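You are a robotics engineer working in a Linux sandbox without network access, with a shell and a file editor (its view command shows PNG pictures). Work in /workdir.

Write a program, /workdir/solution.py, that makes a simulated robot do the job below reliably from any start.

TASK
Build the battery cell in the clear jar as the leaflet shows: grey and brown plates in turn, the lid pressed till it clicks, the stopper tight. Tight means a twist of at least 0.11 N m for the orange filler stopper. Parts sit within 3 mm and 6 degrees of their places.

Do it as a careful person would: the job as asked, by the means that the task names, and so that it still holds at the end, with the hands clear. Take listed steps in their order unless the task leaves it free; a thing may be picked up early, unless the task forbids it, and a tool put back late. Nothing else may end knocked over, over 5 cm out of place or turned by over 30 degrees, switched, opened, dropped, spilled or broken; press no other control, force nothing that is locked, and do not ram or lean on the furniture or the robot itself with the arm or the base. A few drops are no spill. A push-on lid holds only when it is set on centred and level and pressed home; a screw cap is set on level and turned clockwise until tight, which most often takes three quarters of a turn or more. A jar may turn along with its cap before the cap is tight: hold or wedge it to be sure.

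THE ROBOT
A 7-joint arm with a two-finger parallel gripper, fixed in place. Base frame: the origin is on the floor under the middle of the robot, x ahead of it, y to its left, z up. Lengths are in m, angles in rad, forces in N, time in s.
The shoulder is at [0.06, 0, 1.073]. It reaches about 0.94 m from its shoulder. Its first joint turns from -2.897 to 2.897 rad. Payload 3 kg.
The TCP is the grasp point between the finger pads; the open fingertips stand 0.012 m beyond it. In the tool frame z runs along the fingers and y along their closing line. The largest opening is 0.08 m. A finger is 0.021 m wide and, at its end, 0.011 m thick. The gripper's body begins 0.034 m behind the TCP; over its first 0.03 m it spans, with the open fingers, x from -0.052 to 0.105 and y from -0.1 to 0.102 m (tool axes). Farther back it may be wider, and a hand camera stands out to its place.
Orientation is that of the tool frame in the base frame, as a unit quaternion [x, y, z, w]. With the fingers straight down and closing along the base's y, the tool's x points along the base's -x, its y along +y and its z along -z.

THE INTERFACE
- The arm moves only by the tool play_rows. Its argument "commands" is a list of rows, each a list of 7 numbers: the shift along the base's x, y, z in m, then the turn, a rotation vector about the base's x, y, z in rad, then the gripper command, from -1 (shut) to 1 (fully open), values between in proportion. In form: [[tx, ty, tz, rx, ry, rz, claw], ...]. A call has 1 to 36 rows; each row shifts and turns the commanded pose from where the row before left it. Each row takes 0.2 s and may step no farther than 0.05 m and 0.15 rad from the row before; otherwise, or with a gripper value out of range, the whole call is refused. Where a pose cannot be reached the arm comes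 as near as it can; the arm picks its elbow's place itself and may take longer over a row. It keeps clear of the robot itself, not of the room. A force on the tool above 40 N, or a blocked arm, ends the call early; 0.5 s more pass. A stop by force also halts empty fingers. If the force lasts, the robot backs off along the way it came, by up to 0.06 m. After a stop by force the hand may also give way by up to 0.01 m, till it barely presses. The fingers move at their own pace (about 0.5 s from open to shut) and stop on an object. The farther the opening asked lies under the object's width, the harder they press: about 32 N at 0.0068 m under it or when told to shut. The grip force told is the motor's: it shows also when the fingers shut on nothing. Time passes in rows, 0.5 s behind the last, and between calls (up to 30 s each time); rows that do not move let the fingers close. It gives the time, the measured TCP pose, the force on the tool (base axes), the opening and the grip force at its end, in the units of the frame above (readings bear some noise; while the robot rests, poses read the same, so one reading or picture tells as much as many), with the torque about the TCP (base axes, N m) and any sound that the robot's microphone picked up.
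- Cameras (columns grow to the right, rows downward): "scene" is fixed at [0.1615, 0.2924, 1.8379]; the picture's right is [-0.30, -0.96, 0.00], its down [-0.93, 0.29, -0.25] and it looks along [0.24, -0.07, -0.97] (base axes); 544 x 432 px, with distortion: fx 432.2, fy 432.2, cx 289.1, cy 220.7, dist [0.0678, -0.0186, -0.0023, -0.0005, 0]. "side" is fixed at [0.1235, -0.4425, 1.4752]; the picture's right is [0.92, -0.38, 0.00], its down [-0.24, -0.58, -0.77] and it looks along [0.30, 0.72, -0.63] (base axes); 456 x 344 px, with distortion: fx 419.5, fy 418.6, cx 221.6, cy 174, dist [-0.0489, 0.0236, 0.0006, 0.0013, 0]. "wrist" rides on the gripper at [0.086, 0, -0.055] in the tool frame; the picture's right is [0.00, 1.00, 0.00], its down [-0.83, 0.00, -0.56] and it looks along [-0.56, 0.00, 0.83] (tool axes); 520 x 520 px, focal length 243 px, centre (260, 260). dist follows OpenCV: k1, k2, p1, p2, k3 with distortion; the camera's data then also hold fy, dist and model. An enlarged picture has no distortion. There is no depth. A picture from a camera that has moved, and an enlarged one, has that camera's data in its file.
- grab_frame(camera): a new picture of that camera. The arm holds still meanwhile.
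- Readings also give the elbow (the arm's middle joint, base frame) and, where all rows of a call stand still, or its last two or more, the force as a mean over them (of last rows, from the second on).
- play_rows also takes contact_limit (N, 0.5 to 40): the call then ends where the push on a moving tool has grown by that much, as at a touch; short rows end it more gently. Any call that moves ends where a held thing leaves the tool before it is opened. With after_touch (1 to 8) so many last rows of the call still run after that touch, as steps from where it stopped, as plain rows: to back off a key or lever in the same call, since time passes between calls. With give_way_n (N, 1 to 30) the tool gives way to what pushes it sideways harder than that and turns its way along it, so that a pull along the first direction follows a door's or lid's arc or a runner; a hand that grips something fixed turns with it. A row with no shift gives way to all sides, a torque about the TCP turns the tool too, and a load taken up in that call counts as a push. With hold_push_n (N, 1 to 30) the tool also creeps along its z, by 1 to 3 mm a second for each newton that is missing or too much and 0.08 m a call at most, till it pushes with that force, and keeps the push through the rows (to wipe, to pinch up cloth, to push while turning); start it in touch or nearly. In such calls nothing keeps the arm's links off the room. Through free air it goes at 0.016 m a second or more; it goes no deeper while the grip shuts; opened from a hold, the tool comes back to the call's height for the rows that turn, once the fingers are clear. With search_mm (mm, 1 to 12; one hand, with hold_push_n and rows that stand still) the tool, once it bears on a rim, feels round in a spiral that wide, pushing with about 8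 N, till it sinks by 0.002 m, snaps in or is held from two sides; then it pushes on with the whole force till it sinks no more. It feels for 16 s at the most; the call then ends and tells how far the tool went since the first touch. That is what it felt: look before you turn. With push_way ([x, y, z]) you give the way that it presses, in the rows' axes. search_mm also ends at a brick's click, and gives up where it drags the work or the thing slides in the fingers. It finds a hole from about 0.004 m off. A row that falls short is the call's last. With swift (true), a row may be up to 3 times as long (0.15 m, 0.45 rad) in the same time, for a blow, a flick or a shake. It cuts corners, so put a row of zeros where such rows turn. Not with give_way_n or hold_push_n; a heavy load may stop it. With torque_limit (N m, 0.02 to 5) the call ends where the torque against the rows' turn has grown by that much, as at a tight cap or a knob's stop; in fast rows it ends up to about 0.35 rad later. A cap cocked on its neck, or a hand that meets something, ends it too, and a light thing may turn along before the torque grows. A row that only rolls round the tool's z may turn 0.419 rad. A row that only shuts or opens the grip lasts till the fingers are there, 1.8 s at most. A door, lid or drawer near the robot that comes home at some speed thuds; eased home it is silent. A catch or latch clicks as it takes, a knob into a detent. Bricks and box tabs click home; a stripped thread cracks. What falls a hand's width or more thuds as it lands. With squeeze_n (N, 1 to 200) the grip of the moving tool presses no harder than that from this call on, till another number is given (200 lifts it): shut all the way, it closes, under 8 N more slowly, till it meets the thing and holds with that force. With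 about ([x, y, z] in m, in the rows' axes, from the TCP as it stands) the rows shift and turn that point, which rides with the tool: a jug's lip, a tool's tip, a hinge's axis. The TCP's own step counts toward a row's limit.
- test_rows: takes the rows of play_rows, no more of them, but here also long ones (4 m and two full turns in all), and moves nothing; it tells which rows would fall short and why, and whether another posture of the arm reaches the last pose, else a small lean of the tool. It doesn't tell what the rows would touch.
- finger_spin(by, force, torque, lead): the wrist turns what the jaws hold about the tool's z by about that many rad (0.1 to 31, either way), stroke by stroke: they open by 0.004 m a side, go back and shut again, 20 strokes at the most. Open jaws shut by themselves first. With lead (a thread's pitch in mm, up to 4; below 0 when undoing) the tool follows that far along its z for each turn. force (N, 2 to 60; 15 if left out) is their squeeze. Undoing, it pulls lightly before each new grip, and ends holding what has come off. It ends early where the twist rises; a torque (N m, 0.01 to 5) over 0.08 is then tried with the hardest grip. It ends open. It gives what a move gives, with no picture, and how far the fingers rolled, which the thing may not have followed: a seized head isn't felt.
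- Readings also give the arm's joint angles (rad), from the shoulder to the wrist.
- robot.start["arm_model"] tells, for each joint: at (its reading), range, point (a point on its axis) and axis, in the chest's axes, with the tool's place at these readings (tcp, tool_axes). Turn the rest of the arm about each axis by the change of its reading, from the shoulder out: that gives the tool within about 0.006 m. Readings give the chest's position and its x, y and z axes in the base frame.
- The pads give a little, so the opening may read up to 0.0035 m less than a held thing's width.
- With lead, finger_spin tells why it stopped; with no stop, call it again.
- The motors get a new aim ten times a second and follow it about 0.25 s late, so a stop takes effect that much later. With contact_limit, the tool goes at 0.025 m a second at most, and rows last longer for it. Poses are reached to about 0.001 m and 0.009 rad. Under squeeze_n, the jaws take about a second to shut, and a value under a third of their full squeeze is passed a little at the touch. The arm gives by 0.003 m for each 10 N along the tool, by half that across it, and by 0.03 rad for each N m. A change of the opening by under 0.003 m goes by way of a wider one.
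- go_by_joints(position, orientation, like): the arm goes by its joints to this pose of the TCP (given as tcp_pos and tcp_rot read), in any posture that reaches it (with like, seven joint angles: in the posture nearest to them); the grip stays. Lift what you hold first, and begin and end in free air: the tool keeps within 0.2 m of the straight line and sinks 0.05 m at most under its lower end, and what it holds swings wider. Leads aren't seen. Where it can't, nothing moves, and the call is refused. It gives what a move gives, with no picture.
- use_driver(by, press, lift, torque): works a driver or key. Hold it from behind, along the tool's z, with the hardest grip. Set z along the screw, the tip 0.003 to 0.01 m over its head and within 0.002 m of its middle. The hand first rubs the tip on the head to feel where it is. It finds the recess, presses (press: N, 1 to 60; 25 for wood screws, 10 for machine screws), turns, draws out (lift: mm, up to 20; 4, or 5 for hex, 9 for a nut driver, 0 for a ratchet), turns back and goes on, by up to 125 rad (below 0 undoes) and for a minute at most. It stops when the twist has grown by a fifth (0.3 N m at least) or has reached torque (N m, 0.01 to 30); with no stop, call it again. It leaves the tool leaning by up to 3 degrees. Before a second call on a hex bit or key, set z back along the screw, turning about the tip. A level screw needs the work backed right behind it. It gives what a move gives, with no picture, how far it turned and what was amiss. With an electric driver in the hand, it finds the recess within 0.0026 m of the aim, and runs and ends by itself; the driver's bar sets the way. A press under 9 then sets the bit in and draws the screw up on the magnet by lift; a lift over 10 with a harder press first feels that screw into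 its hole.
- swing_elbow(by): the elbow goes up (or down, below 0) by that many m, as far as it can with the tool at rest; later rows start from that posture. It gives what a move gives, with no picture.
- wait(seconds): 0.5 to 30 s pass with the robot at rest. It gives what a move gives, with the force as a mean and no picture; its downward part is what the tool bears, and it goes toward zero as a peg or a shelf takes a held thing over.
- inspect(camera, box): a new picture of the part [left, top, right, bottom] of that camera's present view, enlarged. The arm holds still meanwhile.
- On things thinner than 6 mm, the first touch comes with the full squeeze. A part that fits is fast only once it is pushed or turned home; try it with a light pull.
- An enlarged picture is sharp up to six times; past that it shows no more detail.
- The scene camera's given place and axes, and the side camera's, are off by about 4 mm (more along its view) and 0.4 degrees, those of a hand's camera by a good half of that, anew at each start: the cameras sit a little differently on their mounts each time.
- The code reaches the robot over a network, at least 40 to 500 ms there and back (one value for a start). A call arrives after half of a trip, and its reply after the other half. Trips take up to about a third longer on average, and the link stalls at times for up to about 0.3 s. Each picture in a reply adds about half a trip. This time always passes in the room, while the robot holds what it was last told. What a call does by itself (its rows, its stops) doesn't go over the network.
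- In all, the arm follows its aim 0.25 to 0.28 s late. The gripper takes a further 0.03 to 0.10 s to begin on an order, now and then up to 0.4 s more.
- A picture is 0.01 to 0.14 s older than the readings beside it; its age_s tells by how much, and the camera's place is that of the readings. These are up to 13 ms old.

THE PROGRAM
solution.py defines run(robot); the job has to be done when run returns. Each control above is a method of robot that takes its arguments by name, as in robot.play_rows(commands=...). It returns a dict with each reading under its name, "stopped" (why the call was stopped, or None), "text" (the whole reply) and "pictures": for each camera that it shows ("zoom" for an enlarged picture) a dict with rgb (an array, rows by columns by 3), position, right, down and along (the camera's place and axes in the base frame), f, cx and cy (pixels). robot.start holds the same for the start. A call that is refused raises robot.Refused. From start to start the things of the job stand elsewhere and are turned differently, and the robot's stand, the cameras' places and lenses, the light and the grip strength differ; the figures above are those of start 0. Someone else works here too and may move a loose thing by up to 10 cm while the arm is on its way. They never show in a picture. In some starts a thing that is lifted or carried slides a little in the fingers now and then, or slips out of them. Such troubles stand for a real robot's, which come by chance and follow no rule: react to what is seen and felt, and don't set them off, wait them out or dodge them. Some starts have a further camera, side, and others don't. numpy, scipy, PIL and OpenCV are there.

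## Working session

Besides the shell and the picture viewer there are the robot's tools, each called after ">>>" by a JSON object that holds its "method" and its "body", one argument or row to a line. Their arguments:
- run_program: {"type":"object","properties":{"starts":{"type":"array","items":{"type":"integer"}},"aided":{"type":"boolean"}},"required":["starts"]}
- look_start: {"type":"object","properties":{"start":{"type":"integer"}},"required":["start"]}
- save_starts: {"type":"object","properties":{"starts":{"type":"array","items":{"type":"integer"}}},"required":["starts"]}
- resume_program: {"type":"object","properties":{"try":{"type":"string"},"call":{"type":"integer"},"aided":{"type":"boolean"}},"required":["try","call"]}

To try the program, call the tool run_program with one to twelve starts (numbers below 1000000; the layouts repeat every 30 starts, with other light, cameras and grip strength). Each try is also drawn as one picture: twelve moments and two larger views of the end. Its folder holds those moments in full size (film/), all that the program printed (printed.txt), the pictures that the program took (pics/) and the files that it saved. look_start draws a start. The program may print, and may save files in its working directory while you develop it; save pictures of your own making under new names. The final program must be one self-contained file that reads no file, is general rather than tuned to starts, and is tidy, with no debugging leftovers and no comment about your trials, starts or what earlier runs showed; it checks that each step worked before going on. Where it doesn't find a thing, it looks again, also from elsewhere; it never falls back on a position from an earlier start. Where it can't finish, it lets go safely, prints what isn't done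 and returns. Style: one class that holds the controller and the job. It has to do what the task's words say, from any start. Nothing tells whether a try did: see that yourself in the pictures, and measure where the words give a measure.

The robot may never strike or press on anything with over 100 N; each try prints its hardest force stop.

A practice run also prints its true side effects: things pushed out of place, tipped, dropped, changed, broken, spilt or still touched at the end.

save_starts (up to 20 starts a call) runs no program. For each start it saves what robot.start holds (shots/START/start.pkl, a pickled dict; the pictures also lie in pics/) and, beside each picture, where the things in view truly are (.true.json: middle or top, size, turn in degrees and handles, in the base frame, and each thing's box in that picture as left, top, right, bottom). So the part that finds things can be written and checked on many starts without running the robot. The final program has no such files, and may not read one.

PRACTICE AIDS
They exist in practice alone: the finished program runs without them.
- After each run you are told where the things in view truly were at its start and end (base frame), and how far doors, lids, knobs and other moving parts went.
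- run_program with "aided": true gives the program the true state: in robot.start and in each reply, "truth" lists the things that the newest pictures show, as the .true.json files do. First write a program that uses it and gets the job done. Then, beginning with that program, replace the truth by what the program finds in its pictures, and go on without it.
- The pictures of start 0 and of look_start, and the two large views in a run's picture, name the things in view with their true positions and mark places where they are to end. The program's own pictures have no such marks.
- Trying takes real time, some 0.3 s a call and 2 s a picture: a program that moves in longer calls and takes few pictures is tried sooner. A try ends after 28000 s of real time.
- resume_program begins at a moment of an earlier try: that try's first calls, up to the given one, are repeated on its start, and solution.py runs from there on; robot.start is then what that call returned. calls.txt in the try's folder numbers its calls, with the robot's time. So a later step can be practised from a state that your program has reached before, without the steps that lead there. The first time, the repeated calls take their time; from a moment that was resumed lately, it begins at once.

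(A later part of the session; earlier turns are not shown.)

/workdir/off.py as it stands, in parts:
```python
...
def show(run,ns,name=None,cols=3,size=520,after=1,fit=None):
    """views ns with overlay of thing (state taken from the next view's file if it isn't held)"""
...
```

```bash
cd /workdir; cat src/f_job.py
```

```text
    # ------------------------------------------------------------------ planning grasps

    def strain(self, tools, thing, opening, width):
        """How awkward it is to come to these tool poses and to leave them, with the fingers open and with them
        shut to `width`; infinite where it can't be done."""
        others = self.obstacles([thing])
        cost = np.full(len(tools), np.inf)
        which = np.flatnonzero(self.hand_gaps(tools, opening, self.table_box()) > 0.3 * MM)
        room = np.full(len(tools), 0.05)
        for back, gape in ((0, opening), (0, width), (0.02, opening), (0.045, opening), (HOVER, opening)):
            room[which] = np.minimum(room[which], self.hand_gaps(tools[which] @ pose(-Z * back), gape, others))
            which = which[room[which] > 1.5 * MM]
        if len(which):
            stations = np.concatenate([tools[which], tools[which] @ pose(-Z * HOVER), shifted(tools[which], Z * HOVER)])
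            joints, reachable = self.inverse(stations)
            reachable &= self.arm_gaps(joints, tuple(np.concatenate(pair) for pair in zip(others, self.table_box()))) > 0.005
            joints = joints.reshape(3, -1, 7)
            reachable = reachable.reshape(3, -1).all(0) & (np.ptp(joints, axis=0).max(1) < 1)
            tilt = np.arccos(np.clip(-tools[which, 2, 2], -1, 1))
            cost[which] = np.where(reachable, (tilt / (25 * DEG)) ** 2 + (tilt / (50 * DEG)) ** 4 + ((joints[0, :, 6] + 0.4) / 2.5) ** 2
                                   + 3 * np.maximum(1 - room[which] / 0.015, 0) ** 2, np.inf)
        return cost

    def grip_costs(self, thing, grips, places, taking):
        """The strain of taking the thing, or of letting go of it, by each grip in each of these poses."""
        costs = np.zeros((len(grips), len(places)))
        gapes = np.array([(g.opening if taking else g.release, g.width) for g in grips])
        for gape in np.unique(gapes, axis=0):
            which = np.flatnonzero((gapes == gape).all(1))
            tools = np.array([at @ (grips[k].take if taking else grips[k].tool) for k in which for at in places])
            costs[which] = self.strain(tools, thing, *gape).reshape(len(which), -1)
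        return costs

    def best_pair(self, thing, grips, costs, berths):
        """Of grips with their costs so far, and berths for the thing, the cheapest pair: (cost, grip, berth)."""
        best = (np.inf, None, None)
        order = np.argsort(costs)[:np.isfinite(costs).sum() if berths else 0]
        extra = np.array([berth.cost for berth in berths])
        for some in np.array_split(order, len(order) * len(berths) // 200 + 1):
            if len(some) and costs[some[0]] + extra.min() + 0.2 < best[0]:
                total = self.grip_costs(thing, [grips[k] for k in some], [self.where(berth) for berth in berths], False)
                total += costs[some, None] + extra
                row, column = np.unravel_index(total.argmin(), total.shape)
                best = min(best, (total[row, column], grips[some[row]], berths[column]), key=lambda entry: entry[0])
        return best

    def takes(self, thing):
        """The grips for a thing as it lies, and what each of them costs. After mishaps, chance varies the choice."""
        grips, costs = [], []
        for more in (GRIPS[thing.kind], SPARE_GRIPS[thing.kind]):
            if min(costs, default=np.inf) > AWKWARD:
                grips += more
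                costs += list(self.grip_costs(thing, more, [thing.pose], True)[:, 0] + [g.cost for g in more])
        return grips, costs + self.random.uniform(0, 1.5 * min(thing.losses, 4), len(costs))

    def hemmed_in(self, stopper):
        """Whether the stopper is easier to take now than when the finished cell stands beside it."""
        if not 0 < self.from_jar(stopper) < 0.2:
            return False
        parts = [thing for thing in self.things.values() if thing.kind in GRIPS and thing is not stopper]
        poses, seats = [part.pose for part in parts], dict(STEPS)
        for part in parts:
            part.pose = self.where(seats[part.kind][0])
        later = self.takes(stopper)[1].min()
        for part, at in zip(parts, poses):
            part.pose = at
        self.log("hemmed", later, later > AWKWARD and self.takes(stopper)[1].min())
        return later > AWKWARD and self.takes(stopper)[1].min() < later - 1

    def free_spots(self, thing, count=3, apart=0.14, within=np.inf):
        """A few points on the table with much room round them; best where it was bare from the start."""
        points, from_edge, bare = self.chart
        room = np.minimum(point_gaps(points, self.obstacles([thing])).min(1), from_edge - 0.01) - thing.shape.radius
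        awkward = np.abs(np.linalg.norm((points - self.shoulder)[:, :2], axis=1) - 0.53)
        merit = (np.minimum(room, 0.08) + 0.3 * np.minimum(bare - thing.shape.radius, 0.02) - 1.5 * awkward ** 2
                 - 0.1 * np.linalg.norm(points - self.things["base"].pose[:3, 3], axis=1))
        useful = room > 0.01 if within == np.inf else np.linalg.norm(points - self.middle(thing), axis=1) < within
        spots = []
        for point in points[useful][np.argsort(-merit[useful])]:
            if len(spots) < count and all(np.linalg.norm(point - spot) > apart for spot in spots):
                spots.append(point)
        return spots

    def stands(self, thing, seats):
        """Berths in which a part can be set down to be taken anew, each with the cost of going on from there."""
        stands = self.free_slots(thing)
        for spot, rest, yaw in product(self.free_spots(thing), STANDS[thing.kind], np.arange(0, 360, 30) * DEG):
            at = pose(turn=Z * yaw) @ pose(turn=rest)
            at[:3, 3] = spot - [*(at[:2, :3] @ thing.shape.middle), lowest(thing.shape, at) - 1.5 * MM]
            stands.append(SimpleNamespace(host="base", at=np.linalg.inv(self.things["base"].pose) @ at, depth=0, slide=0))
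        seat_costs = self.grip_costs(thing, GRIPS[thing.kind], [self.where(seat) for seat in seats[::len(seats) // 8 + 1]], False).min(1)
        order = np.argsort(seat_costs + [g.cost for g in GRIPS[thing.kind]])[:80]
        grips = [GRIPS[thing.kind][k] for k in order]
        if stands:
            costs = self.grip_costs(thing, grips, [self.where(stand) for stand in stands], True)
            for stand, cost in zip(stands, (costs.T + seat_costs[order] + [g.cost for g in grips]).min(1)):
                stand.cost = DETOUR + min(cost, self.random.uniform(40, 50))
        return stands

    def plan(self, thing, grips, costs, seats, aside):
        """The best grip and the berth to go to with it: a seat, unless a detour is easier or the thing is to go `aside`."""
        best = self.best_pair(thing, grips, costs, [] if aside else seats)
        if best[0] > costs.min() + DETOUR + 3:
            best = min(best, self.best_pair(thing, grips, costs, self.stands(thing, seats)), key=lambda entry: entry[0])
        self.log("plan", thing.name, round(best[0], 2), best[1] and (round(best[1].width, 4), best[1].tool[:3, 2], best[2].host))
        return best[1:]

    def choose(self, parts, seats, aside):
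        """The part to take next and its grip: one that lies about goes first, unless it has proved hard to take.
        One that is in the jar has to go first, as it may be in the way."""
        def turn(thing):
            if thing.rack:
                return 3 + np.linalg.norm(self.middle(thing) - self.shoulder)
            return thing.losses if self.from_jar(thing) > 0.07 else -1

        for thing in sorted(parts, key=turn):
            grips, costs = self.takes(thing)
            if np.isfinite(costs.min()):
                return thing, self.plan(thing, grips, costs, seats, aside)[0] or grips[costs.argmin()]
            if self.from_jar(thing) < 0.045:
                break
        for other in self.placed():  # a thing that fell may have pushed the loose parts beside it
            if other.kind in GRIPS and not (other is thing or other.rack or other.done):
                if gaps_between(boxes_of(thing.shape, thing.pose[None]), boxes_of(other.shape, other.pose))[0] < 0.01:
                    self.study(other)
        if self.from_jar(thing) > 0.07 and not thing.rack and thing.losses > 2:
            self.drag(thing)
        self.lose(thing, "can't be taken as it lies")

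    # ------------------------------------------------------------------ handling parts

    def hold(self, thing, at, hang, askew):
        """Notes that the fingers are shut on a thing, which sits so in the tool's frame."""
        self.opening, thing.rack, thing.done = 0.0, None, False
        self.held = SimpleNamespace(thing=thing, at=at, width=self.width, askew=askew, tries=0, squeezes=list(LOOSE_SQUEEZES) * hang)

    def pick(self, thing, chosen):
        """Takes hold of a thing, looking at it twice on the way, and lifts it clear."""
        self.opening = chosen.opening
        self.travel(thing.pose @ chosen.take @ pose(-Z * HOVER))
        view = self.confirm(thing, spread(4, 0.5, 1, 4), 8 * MM)
        if view:
            self.move(thing.pose @ chosen.take @ pose(-Z * 0.028), 0.005, contact_limit=8)
        if not view or not self.confirm(thing, spread(1, 0.5, 1, 1), 3 * MM, [view]):
            self.lose(thing, "is not where it was")
        target = thing.pose @ chosen.take
        self.follow([target @ pose(-Z * back) for back in np.linspace(0.026, 0, 8)], contact_limit=5)
        if 1.3 * MM < self.off(target) < 3.5 * MM:
            self.follow([target], contact_limit=5)
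        if self.off(target) < 3.5 * MM:
            if chosen.feel.any():
                self.follow(self.line(self.tool, shifted(target, thing.pose[:3, :3] @ chosen.feel), 0.5 * MM), contact_limit=3)
            self.set_opening(0)
        self.log("grip", thing.name, self.width, difference(target, self.tool) / spread(1, 1, 1, 1))
        if not max(chosen.width - 4 * MM, MM) < self.width < chosen.width + (2.5 + 12 * abs(chosen.twist)) * MM:
            self.back_off(chosen.opening)
            self.lose(thing, "is not between the fingers")
        askew = chosen.twist != 0 and self.width > chosen.width + MM
        self.hold(thing, pose(turn=Z * (0 if askew else chosen.twist)) @ np.linalg.inv(self.tool) @ thing.pose, chosen.hang, askew)
        self.held.at[1, 3] -= place(self.held.at, chosen.centre[None])[0, 1]
        heights = np.array([shifted(self.tool, Z * rise) for rise in np.arange(0.035, 0.16, 0.01)])
        clear = gaps_between(boxes_of(thing.shape, heights @ self.held.at), self.obstacles([thing])) > 0.02
        self.move(heights[clear.argmax()], 0.012)

    def drag(self, thing):
        """Draws a thing that no grip reaches towards where there is more room, pressing on it with the fingers shut."""
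        centre, half = thing.shape.boxes[0]
        eye = centre + thing.pose[2, :3]
        rays = centre + half * np.vstack([0 * X, block(*[(-0.7, 0.7)] * 3)]) - eye
        tops = place(thing.pose, eye + rays / cast(thing.shape, eye, rays)[0][:, None])
        tips = [25 * X, -25 * X] + [lean * Y for lean in (0, 25, -25, 45, -45)]
        tools = np.array([pose(top, Z * yaw * DEG) @ pose(turn=tip * DEG) @ DOWN @ pose(-Z * 0.012)
                          for top, yaw, tip in product(tops, range(0, 360, 15), tips)])
        tools[:, 2, 3] += 12 * MM * np.linalg.norm(tools[:, :2, 2], axis=1)
        off_centre = 3 * (np.arange(len(tools)) >= len(tools) / len(tops))
        tools = tools[np.argsort(self.strain(tools, thing, 0, 0) + off_centre)[:25]]
        for spot in self.free_spots(thing, 90, 0.025, 0.16):
            shifts = np.linspace(0, spot - tops[0], 19) * [1, 1, 0]
            room = gaps_between(boxes_of(thing.shape, np.array([shifted(thing.pose, by) for by in shifts])), self.obstacles([thing]))
            if room.min() < min(room[0], 3 * MM) - 2 * MM or np.linalg.norm(shifts[-1]) < 0.025:
                continue
            clear = np.isfinite(sum(self.strain(shifted(tools, by), thing, 0, 0) for by in shifts[::6]))
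            if clear.any():
                tool = tools[clear.argmax()]
                self.log("drag", thing.name, tool[:3, 3] * 1000, shifts[-1] * 1000, tool[:3, 2])
                self.set_opening(0)
                self.travel(tool @ pose(-Z * HOVER))
                self.move(shifted(tool, Z * 0.005), 0.005, contact_limit=8)
                self.follow(self.line(self.tool, shifted(self.tool, -Z * 0.045), 0.8 * MM), contact_limit=3)
                self.follow([shifted(self.tool, by - Z * 2.5 * MM) for by in shifts], contact_limit=20)
                self.log("dragged", self.tool[:3, 3] * 1000, self.force)
                thing.pose = shifted(thing.pose, shifts[-1])
                return self.move(shifted(self.tool, Z * HOVER), 0.015)

    def swung_poses(self, thing, view):
        """The likeliest few poses, by colour, into which the held thing may have slid or swung."""
        maps = [self.evidence(view, [other for other in self.placed() if other is not thing])]
        seats = self.held.at[None]
        for scale in (1, 0.3, 0.1):
            steps = self.random.normal(size=(3000, 6)) * [5 * MM, 0, 7 * MM, 0, 0.9, 0] * scale
            tries = nudged(np.eye(4), steps, 0.008 * Z) @ self.random.choice(seats, len(steps))
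            scores = self.colour_score(thing.shape, self.tool @ tries, maps, by_pixels=True)[0]
            seats = tries[fittest(place(tries, thing.shape.middle[None])[:, 0], scores, 4 * MM, 30 if scale > 0.1 else 4)]
        return self.tool @ seats

    def measure_held(self, host=None, wide=False):
        """Finds how the held thing sits between the fingers, and follows the thing that it is to go into.
        That it has slid is believed only if the picture bears this out well."""
        thing = self.held.thing
        view = self.look(thing, 0.1 if wide else 0.02)
        closing = self.tool[:3, 1]
        sideways = unit(np.cross(closing, -Z))
        axes = np.column_stack([sideways, closing, np.cross(sideways, closing)])
        before, found = self.tool @ self.held.at, []
        starts = [(before, False, 2.5 * MM), (before, True, 12 * MM)]
        starts += [(start, True, 5 * MM) for start in self.swung_poses(thing, view)] if wide else []
        for thing.pose, slid, reach in starts:
            doubt = spread(0.3, 0.4, 0.5, 0.5) + slid * np.array([1.5 * MM, 0.3 * MM, 6 * MM, 0.5 * DEG, 3 * DEG, DEG])
            support = self.fit(thing, [view], doubt, reach, axes)
            found.append((support - slid * max(0.05, (0.8 - support) / 2), thing.pose))
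        merit, thing.pose = max(found, key=lambda entry: entry[0])
        share = self.judge(thing, [view])
        self.log("held", thing.name, [round(f[0], 2) for f in found], round(share, 2), (difference(before, thing.pose).reshape(2, 3) @ axes).ravel() / spread(1, 1, 1, 1))
        if merit < 0.25 or (not wide and (merit < 0.4 or share < 0.6)):
            thing.pose = before
            if not wide:
                return self.measure_held(host, True)
        self.held.at = np.linalg.inv(self.tool) @ thing.pose
        if host in self.things and host != "base":
            self.refit(self.things[host], view)

    def go_over_free_spot(self):
        """Takes the held part to just over a free spot of the table, with the hand upright."""
        thing = self.held.thing
        tools = np.array([pose(spot, Z * yaw) @ DOWN for spot in self.free_spots(thing) for yaw in np.arange(0, 360, 30) * DEG])
        if len(tools) == 0:
            raise RuntimeError("there is no free spot on the table")
        tools[:, 2, 3] += max(place(self.held.at, thing.shape.corners)[:, 2].max(), 0.012) + 0.006
        target = tools[self.strain(tools, thing, self.held.width + RELEASE, self.held.width).argmin()]
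        self.travel(shifted(target, Z * 0.02))
        self.follow(self.line(self.tool, target, 2 * MM), contact_limit=3)

    def lay_down(self):
        """Lets go of the held part on the table, as it is."""
        thing = self.held.thing
        self.go_over_free_spot()
        self.follow(self.line(self.tool, shifted(self.tool, -Z * 0.008), MM), contact_limit=3)
        self.back_off(self.held.width + APPROACH)
        self.lose(thing, "had to be laid down")

    def let_hang(self):
        """Lifts the held part off a free spot with the grip eased, so that it swings upright."""
        thing = self.held.thing
        self.go_over_free_spot()
        self.squeeze(self.held.squeezes.pop(0))
        self.move(shifted(self.tool, Z * (self.table + 0.115 - self.tool[2, 3])), 0.005)
        self.squeeze(200)
        swing = np.arctan2(self.held.at[0, 2], -self.held.at[2, 2])
        thing.pose = self.tool @ nudged(np.eye(4), np.r_[0, 0, 0, Y * swing], 0.008 * Z) @ self.held.at
        self.held.at = np.linalg.inv(self.tool) @ thing.pose
        self.measure_held(wide=True)
        self.measure_held()

    def lower(self, berth):
        """Lowers the held thing into a berth by feel, trying a little to each side. True once it is there."""
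        thing, depth = self.held.thing, berth.depth
        enough = 1.5 * MM if berth.host == "jar" else 3.5 * MM

        def tool_at(height, aside=np.zeros(3)):
            return shifted(self.where(berth) @ pose(aside), Z * height) @ np.linalg.inv(self.held.at)

        def left():
            return (thing.pose - self.where(berth))[2, 3]

        self.travel(tool_at(depth + 0.025))
        for aside in np.array([(0, 0, 0), (0, 0, 0), (0, 1, 0), (0, -1, 0), (1, 0, 0), (-1, 0, 0)]) * MM:
            self.measure_held(berth.host)
            self.move(tool_at(depth + 0.005, aside), 0.005, contact_limit=8)
            if thing.kind == "stopper":
                self.squeeze(4)  # so that it can settle on its thread without prying at the lid
            for limit in (3, 5) if thing.kind == "stopper" else (6, 12, 16):
                heights = [left()]
                while heights[-1] > -3 * MM:
                    heights.append(heights[-1] - (5 * MM if 9 * MM < heights[-1] < depth - 8 * MM else 1.5 * MM))
                self.follow([tool_at(height, aside) for height in heights[1:]], contact_limit=limit)
                self.log("lower", thing.name, limit, round(left() / MM, 1), self.force, self.sounds)
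                if left() > enough:
                    self.measure_held()
                if left() < enough:
                    return True
                if left() > depth - 4 * MM:
                    break
            if thing.kind == "stopper" and self.follow(self.line(self.tool, shifted(self.tool, Z * 5 * MM), 0.5 * MM), contact_limit=4):
                return True  # its thread has caught
            self.move(shifted(self.tool, Z * (depth + 0.02 - left())), 0.008)
        return False

    def snapped(self):
        """Whether the lid was heard to snap on, and not to pop off since."""
        return self.sounds.rfind("snap") > self.sounds.rfind("pop")

    def press_home(self):
        """Presses down on the lid until it snaps."""
        for limit in (15, 25, 30):
            if not self.snapped():
                self.follow(self.line(self.tool, shifted(self.tool, -Z * 0.012), MM), contact_limit=limit)
                self.log("press", limit, self.tool[2, 3], self.force, self.sounds)

    def back_off(self, opening):
        """Opens the fingers and draws them back."""
        self.held = None
        self.set_opening(opening)
        self.move(self.tool @ pose(-Z * 0.045), 0.015)

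    def set_down(self, berth):
        """Puts the held thing into a berth, lets go of it and looks where it is."""
        thing = self.held.thing
        if not self.lower(berth):
            raise RuntimeError(f"the {thing.name} does not go into its place")
        if thing.kind == "lid" and berth.host == "jar":
            self.press_home()
        self.back_off(self.held.width + RELEASE)
        thing.pose = shifted(thing.pose, Z * (max((self.where(berth) - thing.pose)[2, 3], 0) - berth.slide))
        if not self.confirm(thing, spread(1.5, 1.5, 1.5, 1.5), 4 * MM):
            self.lose(thing, "did not stay where it was put")

    def seated(self, thing, seats):
        """Whether the thing's pose is that of a seat."""
        errors = [difference(self.where(seat) @ pose(thing.shape.middle), thing.pose @ pose(thing.shape.middle))
                  for seat in seats if not seat.slide]
        error = min(errors, key=lambda e: abs(e[5]))
        self.log("seated", thing.name, error / spread(1, 1, 1, 1)) if np.linalg.norm(error[:3]) < 0.02 else None
        if thing.kind == "lid":
            return self.snapped()
        if thing.kind == "stopper":
            return np.linalg.norm(error[:2]) < 4 * MM and error[2] < 4 * MM and np.linalg.norm(error[3:5]) < 10 * DEG
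        return np.linalg.norm(error[:3]) < 2.8 * MM and np.linalg.norm(error[3:5]) < 4 * DEG and abs(error[5]) < 5.5 * DEG

    # ------------------------------------------------------------------ the job

    def put(self, seats, aside):
        """Brings the held part to a seat. If that fails twice, to where it can be taken anew; in the end it is just laid down."""
        self.measure_held()
        while self.held.squeezes and self.held.at[2, 2] > -np.cos(33 * DEG):
            self.let_hang()
        self.held.tries += 1
        holding = SimpleNamespace(tool=np.linalg.inv(self.held.at), width=self.held.width, release=self.held.width + RELEASE)
        _, berth = self.plan(self.held.thing, [holding], np.zeros(1), seats, aside or self.held.askew or self.held.tries > 2)
        if berth and self.held.tries <= 4:
            self.set_down(berth)
        else:
            self.lay_down()

    def strap_knocked_off(self):
        """After a fall, looks whether the straps are still on, unless the lid covers them."""
        straps = [(self.things[kind], seats) for kind, seats in STEPS if "strap" in kind and self.things[kind].done]
        if self.shaken and self.from_jar(self.things["lid"]) > 0.06:
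            for strap, seats in straps:
                strap.last = self.middle(strap)
                strap.done = self.study(strap) and self.seated(strap, seats)
        self.shaken = False
        return not all(strap.done for strap, _ in straps)

    def advance(self, kind, seats, aside):
        """Does the next thing that brings a part of this kind nearer to its seat, or `aside`.
        True once one is there, or if an earlier step has to be done again."""
        parts = [thing for thing in self.things.values() if thing.kind == kind and not thing.done]
        if not self.held:
            for thing in parts:
                if thing.pose is None:
                    self.search(thing, seats)
                if self.strap_knocked_off():
                    return True
                if not aside and self.seated(thing, seats):
                    thing.done = True
                    return True
            if kind == "stopper" and not self.study(parts[0]):
                return False
            if aside and not self.hemmed_in(parts[0]):
                return True
            self.pick(*self.choose(parts, seats, aside))
        self.put(seats, aside)
        return False

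    def persist(self, step, *arguments):
        """Repeats a step until it reports success."""
        trouble = "it did not succeed"
        for _ in range(ATTEMPTS):
            try:
                if step(*arguments):
                    return
            except (RuntimeError, ValueError, self.robot.Refused) as error:
                trouble = str(error)
                if self.collisions >= COLLISIONS:
                    break
                print(f"Trying again, as {trouble}.")
        raise RuntimeError(trouble)

    def straddle(self, height, ways):
        """Brings the open fingers down round the stopper, to a height in the lid's frame, closing along that of the
        `ways` which leaves the wrist room to turn."""
        tools = self.things["lid"].pose @ np.array([g.tool for way in ways for g in grip((0, 0, height / MM), way, 0, 0)])
        self.opening = STOPPER_WIDTH + APPROACH
        costs = self.strain(tools, self.things["stopper"], self.opening, self.opening) + 5 * (self.inverse(tools)[0][:, 6] - SPIN_START) ** 2
        self.travel(tools[costs.argmin()] @ pose(-Z * 0.035), 0.6 * MM)
        self.move(tools[costs.argmin()], 0.005, 0.6 * MM, contact_limit=6)

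    def press_lid_again(self):
        """Snaps a lid that has come loose on again, with a finger on either side of the stopper."""
        self.straddle(58 * MM, [Y])
        self.press_home()
        self.back_off(self.opening)
        self.confirm(self.things["lid"], spread(1, 2, 1, 1), 4 * MM)
        if not self.snapped():
            raise RuntimeError("the lid does not snap on")

    def stopper_height(self):
        return (self.things["stopper"].pose - self.things["lid"].pose)[2, 3]

    def spin(self, by, **options):
        """Turns the stopper, holding it so high that the fingers pass over the posts, and measures it anew.
        Returns whether the twist rose."""
        stopper = self.things["stopper"]
        self.straddle(self.stopper_height() + 28.5 * MM, ROUND)
        reply = self.note(self.robot.finger_spin(by=by, lead=PITCH * np.sign(by), **options))
        self.log("spin", reply["stopped"], reply["fingers rolled"], self.joints)
        self.back_off(self.opening)
        if not self.confirm(stopper, spread(1, 4, 1, 1), 7 * MM) or not self.seated(stopper, STEPS[-1][1]):
            stopper.done = False
            self.lose(stopper, "is not on the filler neck")
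        self.log("height", self.stopper_height())
        return "twist" in str(reply["stopped"])

    def tighten(self):
        """Screws the stopper in. True once it has gone down its thread and the twist has risen, with the lid on.
        A stopper that binds too early is turned back, and so is one that got tight on a loose lid."""
        if not self.things["stopper"].done:
            self.persist(self.advance, *STEPS[-1], False)
        if not self.snapped():
            self.press_lid_again()
        if not self.spin(20, torque=TWIST):
            return False
        if not self.snapped():
            self.press_lid_again()
            self.spin(-1)
        elif self.stopper_height() > SCREWED_DOWN:
            self.spin(-2 * np.pi)
        else:
            return True

    def withdraw(self):
        """Sets down what the hand still holds, and takes the hand away from the work."""
        if self.held:
            self.put(dict(STEPS)[self.held.thing.kind], True)
        else:
            self.set_opening(max(self.width, self.opening))
            self.travel(pose(self.shoulder + [0.42 * np.cos(self.work), 0.42 * np.sin(self.work), 0.07], Z * self.work) @ DOWN, 0.01)
            return True

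    def log(self, *words):
        pass

    def pending(self):
        """The steps that are still to do."""
        steps = list(STEPS)
        for thing in self.things.values():
            if thing.done:
                del steps[[kind for kind, _ in steps].index(thing.kind)]
        return steps

    def run(self):
        try:
            self.persist(self.survey)
            while self.pending():
                if not self.snapped() and self.hemmed_in(self.things["stopper"]):
                    self.persist(self.advance, *STEPS[-1], True)
                self.persist(self.advance, *self.pending()[0], False)
            self.persist(self.tighten)
            print("The cell is built.")
        except RuntimeError as trouble:
            to_do = [f"the {kind}" for kind, _ in self.pending()] + ["tightening the stopper"]
            print(f"Giving up, as {trouble}. Not done: {', '.join(to_do)}.")
        try:
            self.persist(self.withdraw)
        except RuntimeError as trouble:
            print(f"The hand could not be cleared, as {trouble}.")


def run(robot):
    CellBuilder(robot).run()
```

```bash
cd /workdir; ls runs/042_start187 | head -30; ls runs/042_start187/pics | tail -5; ls runs/042_start187/film; cat off.py
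```

```text
calls.txt
film
film.png
log.txt
pics
printed.txt
solution.py
v1.pkl
v10.pkl
v100.pkl
v101.pkl
v102.pkl
v103.pkl
v104.pkl
v105.pkl
v106.pkl
v107.pkl
v108.pkl
v109.pkl
v11.pkl
v110.pkl
v111.pkl
v112.pkl
v113.pkl
v114.pkl
v115.pkl
v116.pkl
v117.pkl
v118.pkl
v119.pkl
563_zoom.png
565_zoom.json
565_zoom.png
570_zoom.json
570_zoom.png
00_0s.png
01_30s.png
02_102s.png
03_130s.png
04_190s.png
05_241s.png
06_342s.png
07_434s.png
08_634s.png
09_800s.png
10_1038s.png
11_1110s.png
"""offline helpers"""
import sys,pickle,glob,os,re
sys.path.insert(0,'/workdir')
import numpy as np, cv2
os.system('cd /workdir; cat src/[a-z]_*.py > cell.py')
from cell import *
np.set_printoptions(precision=2,suppress=True,linewidth=170)
def blank(start=0):
    class R: pass
    r=R(); r.start=pickle.load(open(f'/workdir/shots/{start%30 if start%30<20 else 0}/start.pkl','rb'))
    return CellBuilder(r)
def load(c,f):
    d=pickle.load(open(f,'rb'))
    if 'tool' in d: c.tool=d['tool']
    else: c.tool=np.eye(4); c.tool[:3,:3]=d['R']; c.tool[:3,3]=d['p']
    c.width=d['width']; v=c.view_of(d); v.raw=d; return v
def add(c,name,kind,T):
    t=SimpleNamespace(name=name,kind=kind,shape=SHAPES[kind],pose=T); c.things[name]=t; return t
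KIND={'grey negative plate':'grey plate','brown positive plate':'brown plate','long post strap':'long strap','short post strap':'short strap','black cell lid':'lid','orange filler stopper':'stopper','grey plate board':'grey rack','brown plate board':'brown rack','vent rest':'rest','clear cell jar':'jar','leaflet':'leaflet'}
def truth_pose(t):
    k=KIND[t['name']]; R=pose(turn=Z*t['yaw']*DEG+(Z*np.pi if k=='grey plate' else 0))
    if t.get('tilt',0)>80 and k=='stopper': R=R@pose(turn=Y*np.pi/2)
    if k=='leaflet': return shifted(R,[*t['centre'][:2],.74])
    return shifted(R@pose(-SHAPES[k].middle),t['centre'])
def from_truth(c,T):
    c.things={}
    for i,t in enumerate(T):
        k=KIND[t['name']]
        if k not in SHAPES: continue
        th=add(c,k+(str(i) if 'plate' in k else ''),k,truth_pose(t))
        if k=='jar': add(c,'base','base',shifted(th.pose,-12*MM*Z))
def draw(c,v,things,scale=1):
    im=cv2.resize(np.clip(v.rgb,0,255).astype(np.uint8)[...,::-1].copy(),None,fx=scale,fy=scale,interpolation=cv2.INTER_CUBIC)
    for t in things:
        cl=c.edge_clues(t,v,1.2*MM)
        if not cl: continue
        uv,_=c.project(v,cl.points); ok=(cl.strengths*np.exp(-.5*(cl.offsets/2/cl.blur[:,None])**2)).max(1)
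        for p,o in zip(uv,ok): cv2.circle(im,tuple(np.round(((p+.5)*scale-.5)*16).astype(int)),18,(0,255,0) if o>.4 else (255,0,255),-1,cv2.LINE_AA,4)
    return im
def grid(ims,cols,out='/tmp/a.png',size=None):
    if size: ims=[cv2.resize(i,(size,size*i.shape[0]//i.shape[1]),interpolation=cv2.INTER_AREA) for i in ims]
    h=max(i.shape[0] for i in ims);w=max(i.shape[1] for i in ims); S=np.zeros((h*((len(ims)+cols-1)//cols),w*cols,3),np.uint8)
    for k,i in enumerate(ims): S[k//cols*h:k//cols*h+i.shape[0],k%cols*w:k%cols*w+i.shape[1]]=i
    cv2.imwrite(out,S)
def err(T,U,mid=np.zeros(3)):
    d=difference(T@pose(mid),U@pose(mid)); return np.r_[d[:3]/MM,d[3:]/DEG]
def restore(c,f):
    v=load(c,f); s=v.raw['state']; c.mount_error=s['mount_error']; c.table=s['table']; c.table_shade=s['table_shade']; c.things={}
    for k,(kind,T) in s['things'].items(): c.add(k,kind,T)
    return v
COL=np.uint8([(200,160,120),(60,150,220),(130,130,130),(10,10,10),(30,40,100),(210,240,240),(0,0,255),(255,0,0),(0,140,255)])
def labels(c,v):
    ch=c.chances(v.rgb); im=COL[ch.argmax(-1)].copy(); im[ch.max(-1)<.5]=(255,0,255); return im
def tint(c,rgb):
    l=np.log(rgb+4)-c.table_shade; return np.stack([l[...,0]-l[...,1],l[...,2]-l[...,1],l.mean(-1)],-1)
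def show(run,ns,name=None,cols=3,size=520,after=1,fit=None):
    """views ns with overlay of thing (state taken from the next view's file if it isn't held)"""
    c=blank(int(re.findall(r'start(\d+)',run)[0])); ims=[]
    for n in ns:
        v=restore(c,f'runs/{run}/v{n}.pkl'); held=v.raw['state']['held']
        nm=name or held
        if nm and nm!=held and os.path.exists(f'runs/{run}/v{n+after}.pkl'):
            T=pickle.load(open(f'runs/{run}/v{n+after}.pkl','rb'))['state']['things'][nm][1]
            if T is not None and pickle.load(open(f'runs/{run}/v{n+after}.pkl','rb'))['state']['held']!=nm: c.things[nm].pose=T
        th=[c.things[nm]] if nm and c.things[nm].pose is not None else []
        if fit and th: print(n,c.fit(th[0],[v],*fit))
        im=draw(c,v,th,size/v.rgb.shape[0]); cv2.putText(im,str(n),(5,22),0,.7,(0,255,255),2); ims.append(im)
    grid(ims,cols)
def scene(s):
    import truths
    c=blank(s); T=truths.things(s); c.things={}; n={}
    for t in T:
        k=KIND[t['name']]; n[k]=n.get(k,0)+1
        P=truth_pose(t)
        th=c.add(k+(f' {n[k]}' if 'plate' in k else ''),k,P)
        if k=='jar': c.add('base','base',shifted(P,-12*MM*Z))
    for col in ('grey','brown'):
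        pl=[t for t in c.placed() if t.kind==col+' plate']
        if col+' rack' not in c.things and pl:
            P=pl[0].pose.copy(); P[:3,3]=np.mean([t.pose[:3,3] for t in pl],0)-6*MM*Z; c.add(col+' rack',col+' rack',P)
    return c
def states(run):
    n=1
    while os.path.exists(f'/workdir/runs/{run}/v{n}.pkl'):
        yield n,pickle.load(open(f'/workdir/runs/{run}/v{n}.pkl','rb'))['state']; n+=1
def surveyed(run):
    c=blank(int(re.findall(r'start(\d+)',run)[0]))
    n=next(n for n,s in states(run) if 'long strap' in s['things']); restore(c,f'runs/{run}/v{n}.pkl'); return c
```

```bash
cd /workdir; cat src/b_models.py; cat > /tmp/t.py <<'E'
from off import *
show('042_start187',[94,95,96,97,128,129],'short strap')
E
python3 - < /tmp/t.py
```

```text
def plate_shape(colour):
    solids = [(colour, block((-40, 40), (-2, 2), (0, 68))), (colour, block((18, 32), (-2, 2), (68, 95)))]
    if colour == BROWN:
        solids += [(CREAM, block((-40, 40), (side * 2, side * 2.03), (0, 52))) for side in (-1, 1)]
    return make_shape(*solids)


def rack_shape(slots):
    return make_shape((WOOD, block((-55, 55), (-20 * slots - 5, 20 * slots + 5), (0, 26))))


def strap_shape(length, colour):
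    return make_shape((LEAD, block((-11, 11), (-length / 2, length / 2), (0, 12))),
                      (LEAD, drum((6.3, 6.3, 5), (12, 34.5, 36))), (colour, drum(4.8, (36, 36.1))))


def jar_shape():
    ribs = [(ANY, np.vstack([block(xs, (y - 1.4, y + 1.4), (8, 70)), block(xs, (y - 0.35, y + 0.35), [77])]))
            for xs in ((-41, -35), (35, 41)) for y in range(-36, 37, 8)]
    labels = [(colour, block(xs, (-42.35, -42.3), (45.8, 65.8))) for colour, xs in ((BLUE, (-35, -15)), (RED, (15, 35)))]
    return make_shape((GLASS, block((-45, 45), (-42, 42), (0, 80))), *ribs, *labels)


def lid_shape():
    prints = [solid for colour, side in ((BLUE, -1), (RED, 1)) for solid in (
        (colour, drum(11.5, (41, 41.1), 25 * side)), (ANY, drum(7.6, (41.1, 41.2), 25 * side)),
        (colour, block((21 * side, 39 * side), (-37, -19), (41, 41.1))))]
    return make_shape((BLACK, block((-48, 48), (-45, 45), (0, 41))), (BLACK, drum(11.8, (41, 55))), *prints)


SHAPES = {
    "base": make_shape((WOOD, block((-75, 75), (-70, 70), (0, 11))), (WOOD, block((-62, 62), (-58, 58), (11, 33))),
                       (GLASS, block((-46, 46), (-43, 43), (12, 92)))),
    "jar": jar_shape(),
    "grey rack": rack_shape(5),
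    "brown rack": rack_shape(4),
    "grey plate": plate_shape(LEAD),
    "brown plate": plate_shape(BROWN),
    "long strap": strap_shape(73, BLUE),
    "short strap": strap_shape(57, RED),
    "lid": lid_shape(),
    "stopper": make_shape((ORANGE, drum((6.1, 7.1, 7.1), (0, 1, 9.1))), (ORANGE, drum((14.15, 14.15, 7), (9.1, 26.3, 28.3)))),
    "leaflet": make_shape((CREAM, block((-215, 215), (0, 3), (0, 305)))),
    "rest": make_shape((WOOD, block((-30, 30), (-30, 30), (0, 15))), (ANY, drum(7.3, (15, 15.1)))),
}
SHANK = (ANY, block((-10.5, 10.5), (4, 19), (-13, -6))), (ANY, block((-11, 11), (8, 26), (-34, -13)))
FINGER = make_shape((ANY, block((-9, 9), (0, 16.5), (-6, 12))), *SHANK)  # what it hides in a picture
FINGER_HULL = make_shape((ANY, block((-9, 9), (0, 12), (-6, 12))), (ANY, block((-10.5, 10.5), (0, 8), (-34, -6))), *SHANK)
HAND = make_shape((ANY, block((-22, 22), (-103, 103), (-55, -33))), (ANY, block((-33, 33), (-105, 105), (-105, -55))),
                  (ANY, block((-55, -22), (-25, 25), (-92, -39))), (ANY, block((22, 72), (-12, 12), (-100, -64))),
                  (ANY, block((72, 113), (-18, 18), (-90, -46))), (ANY, block((-50, 50), (-90, 90), (-160, -105))),
                  (ANY, block((-60, -33), (-60, 60), (-105, -65))))

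# Tint (red over green, blue over green, brightness; as logarithms, against the table's) of each colour.
PALETTE = [(np.float32(mean), 1 / np.float32(scatter)) for mean, scatter in (
    ((0.02, -0.012, -0.25), (0.03, 0.022, 0.4)),  # table
    ((0.365, -0.475, -0.45), (0.035, 0.055, 0.35)),  # wood
    ((0.135, -0.1, -0.65), (0.03, 0.025, 0.45)),  # lead
    ((0.12, -0.08, -1.25), (0.028, 0.024, 0.38)),  # black
    ((0.48, -0.33, -1.25), (0.05, 0.04, 0.35)),  # brown
    ((0.185, -0.21, -0.15), (0.035, 0.028, 0.33)),  # cream
    ((1.2, -0.21, -0.55), (0.22, 0.06, 0.3)),  # red
    ((-0.27, 0.38, -0.52), (0.1, 0.1, 0.3)),  # blue
    ((0.76, -0.88, -0.42), (0.06, 0.12, 0.3)))]  # orange
CRUISE = 0.09  # longer ways keep above all that stands this high, known or not
HOVER = 0.075  # the hand first stops this far before a grasp
APPROACH, RELEASE = 14 * MM, 7 * MM  # the fingers open by this much more than a part is wide
TABLE_HEIGHT = 0.74  # a first guess; the close look at the jar measures it
# Balls round the arm: back along the tool and radius; back along the forearm, out along the wrist's axis and radius.
WRIST_BALLS = np.array([(180, 62), (240, 60)]) * MM
FOREARM_BALLS = np.array([(0, 5, 68), (0, 80, 62), (60, 85, 52), (120, 70, 52), (180, 35, 65), (250, 0, 72), (360, 0, 100)]) * MM
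MOUNT_SPREAD = np.array([2.5 * MM, 2.5 * MM, 3.5 * MM, 0.3 * DEG, 0.3 * DEG, 0.3 * DEG])

# How a thing can rest on the table, as turns from upright.
RESTS = {kind: [(0, 0, 0)] for kind in SHAPES}
RESTS["leaflet"] = [X * -30.4 * DEG]
RESTS["stopper"] += [X * 90 * DEG, X * 180 * DEG]
RESTS["lid"] += [X * 180 * DEG]
RESTS["long strap"] = RESTS["short strap"] = [(0, 0, 0), Y * 90 * DEG]
RESTS["grey plate"] = RESTS["brown plate"] = [X * 90 * DEG, X * -90 * DEG]
# How a part may be set down to be taken anew. An overturned lid is righted by way of its side.
STANDS = {kind: rests[:2] for kind, rests in RESTS.items()}
STANDS["long strap"] = STANDS["short strap"] = [axis * 90 * DEG for axis in (0 * Y, Y, -Y)]
STANDS["lid"] = [axis * 90 * DEG for axis in (0 * X, X, Y, -X, -Y)]


def grip(centre, closing, lean, width, approach=-Z, floor=None, back=0.0, twist=0, room=APPROACH, feel=0.0, hang=False, cost=0.0):
    """The two ways, in a part's frame, to shut along `closing` on `centre` (mm), leaning about that line.
    `take` is the tool's pose as it shuts, `tool` its pose as it carries the part.

    With a `floor` the fingertips stay just above it; with `feel` they then feel their way on by so many mm.
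    With a `twist` the hand comes turned by so many degrees, and the part may turn into line as the fingers shut.
    With `hang` the part is to swing upright between the fingers afterwards."""
    def tool(at, side, ahead):
        matrix = pose(at * MM)
        matrix[:3, :3] = np.column_stack([np.cross(side, ahead), side, ahead])
        return matrix

    centre, ahead = np.array(centre, float), Rotation.from_rotvec(closing * lean * DEG).apply(approach)
    at = centre - back * ahead
    if floor is not None:
        at -= approach * (at @ approach + floor + 1.5 + 12 * np.cos(lean * DEG) + 9 * abs(np.sin(lean * DEG)))
    return [SimpleNamespace(take=tool(at, side, ahead) @ pose(turn=Z * twist * DEG), twist=twist * DEG, feel=approach * feel * MM,
                            tool=tool(centre + 8 * Z, side, -Z) if hang else tool(at, side, ahead), centre=centre * MM,
                            width=width * MM, opening=min(width * MM + room, 0.08), release=min((width + 3) * MM + RELEASE, 0.08),
                            hang=hang, cost=cost + (lean / 60) ** 2)
            for side in (closing, -closing)]


ROUND = [np.array([np.cos(angle), np.sin(angle), 0]) for angle in np.arange(0, 180, 15) * DEG]
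PLATE_GRIPS = [g for lean in range(-90, 91, 15) for g in grip((25, 0, 88), X, lean, 14)]
STRAP_GRIPS = [g for lean in range(-30, 31, 10) for g in grip((0, 0, 6), X, lean, 22, floor=0, cost=2)] + [
    g for way, lean in product(ROUND, range(-45, 46, 15)) for g in grip((0, 0, 25), way, lean, 12.6, floor=13)]
GRIPS = {
    "grey plate": PLATE_GRIPS, "brown plate": PLATE_GRIPS, "long strap": STRAP_GRIPS, "short strap": STRAP_GRIPS,
    "lid": [g for way, lean in product(ROUND, range(-50, 51, 10)) for g in grip((0, 0, 48), way, lean, 23.6, floor=41.3)],
    "stopper": [g for way, lean in product(ROUND, range(-130, 131, 10)) for g in grip((0, 0, 18), way, lean, 28.6, back=3.5)],
}

# Less certain grips, for parts that have fallen over or lie where the usual grips don't reach them.
FALLEN_PLATE_GRIPS = [
    *(g for side, (lean, cost) in product((1, -1), ((0, 9), (25, 7), (40, 6), (-25, 9), (-40, 9)))
      for g in grip((25, 0, 79.5), X, side * lean, 14, -side * Y, floor=-1.5, feel=4, hang=True, cost=cost)),
    *(g for face, x, lean in product((Y, -Y), (0, -15), (0, -25, 25))
      for g in grip((x, 0, 34), Z, lean, 68, face, floor=-1.5, feel=4, cost=6)),
    *(g for y, lean in product((-5, 5), range(-60, 61, 20)) for g in grip((25, y, 88), X, lean, 14, cost=4)),
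    *(g for x, z, inwards, span in ((25, 88, 0, 75), (-5, 62, -15, 45), (-33, 62, -45, 60), (33, 34, 105, 30), (-33, 34, -90, 45),
                                    (33, 7, 135, 60), (-33, 7, -135, 60), (0, 7, 180, 45))
      for lean in range(-span, span + 1, 15)
      for g in grip((x, 0, z), Y, lean, 4, pose(turn=Y * inwards * DEG)[:3, :3] @ -Z, room=10 * MM, cost=4))]
FALLEN_STRAP_GRIPS = [
    *(g for way, side, lean, (back, room, cost) in product(ROUND, (1, -1), range(-45, 46, 15), ((6, 14, 3), (8, 11, 3), (8.5, 8, 5)))
      for g in grip((0, 0, 25), way, lean, 12.6, np.cross(way, Z) * side, back=back, room=room * MM, cost=cost)),
    *(g for face, y, lean in product((X, -X), (-20, 20), range(-45, 46, 15))
      for g in grip((0, y, 6), Z, lean, 12, face, floor=-9, room=9 * MM, cost=7))]
OVERTURNED_LID_GRIPS = [g for wall, lean in product((X, Y, -X, -Y), (0, 25, -25, 35, -35, 45, -45))
                        for g in grip(wall * (46, 43, 0) + np.cross(Z, wall) * lean / 3.5 + 3 * Z, wall, lean, 4.5, Z, cost=3)]
SPARE_GRIPS = {
    "grey plate": FALLEN_PLATE_GRIPS, "brown plate": FALLEN_PLATE_GRIPS,
    "long strap": FALLEN_STRAP_GRIPS, "short strap": FALLEN_STRAP_GRIPS, "lid": OVERTURNED_LID_GRIPS,
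    "stopper": [g for way, lean, (twist, room) in product(ROUND, range(-135, 136, 15), ((0, 8), (-20, 12), (20, 12)))
                for g in grip((0, 0, 18), way, lean, 28.6, back=7, twist=twist, room=room * MM, cost=3)] + [
        g for way, side, twist in product(ROUND, (1, -1), (-15, 0, 15))
        for g in grip((0, 0, 14), Z, 0, 28.3, way * side, back=4, twist=twist, cost=3)],
}


def berths(host, at, turn, depth, symmetry=1, slides=(0,)):
    """Where a part goes: its place (mm) and turn (degrees) in the frame of the thing that takes it, from how
    high above that place (mm) this thing already guides it, and how far (mm) it may be left to slide by itself."""
    return [SimpleNamespace(host=host, at=pose((at + slide * Z) * MM, Z * (turn + 360 * k / symmetry) * DEG),
                            depth=(depth - slide) * MM, slide=slide * MM, cost=slide / 4)
            for slide in slides for k in range(symmetry)]


# The parts in the leaflet's order, each with its seats. The plates go from the back slot to the front one.
STEPS = [(("grey plate", "brown plate")[k % 2], berths("jar", (0, 32 - 8 * k, 8), (180, 0)[k % 2], 69, slides=(0, 10, 20, 30)))
         for k in range(9)] + [
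    ("long strap", berths("jar", (-25, 0, 97), 0, 7, 2)), ("short strap", berths("jar", (25, 0, 97), 0, 7, 2)),
    ("lid", berths("jar", (0, 0, 74), 0, 22)), ("stopper", berths("lid", (0, 0, 53.5), 0, 4, 24))]
JAR_SLOTS = [berth for y in range(-32, 33, 8) for berth in berths("jar", (0, y, 8), 0, 69, 2)]
CENTRE_OF_PLATE = SHAPES["grey plate"].middle[None]
ATTEMPTS, COLLISIONS = 16, 4  # the job is given up after so many tries at one step, or collisions in all
TWIST, PITCH = 0.16, 3  # the stopper is turned until this torque (N m); its thread's pitch (mm)
STOPPER_WIDTH = 28.6 * MM
SPIN_START = -1.7  # the last joint's angle from which it has room for whole strokes
SCREWED_DOWN = 49 * MM  # a tight stopper stands no higher over the lid's rim
LOOSE_SQUEEZES = (10, 7, 5, 4)  # N: enough to hold a part, too little to keep it from swinging
AWKWARD = 5  # a grip that strains more is avoided if there is another way
DETOUR = 6  # the cost of setting a part down to take it anew, as against the strain of a grip
```

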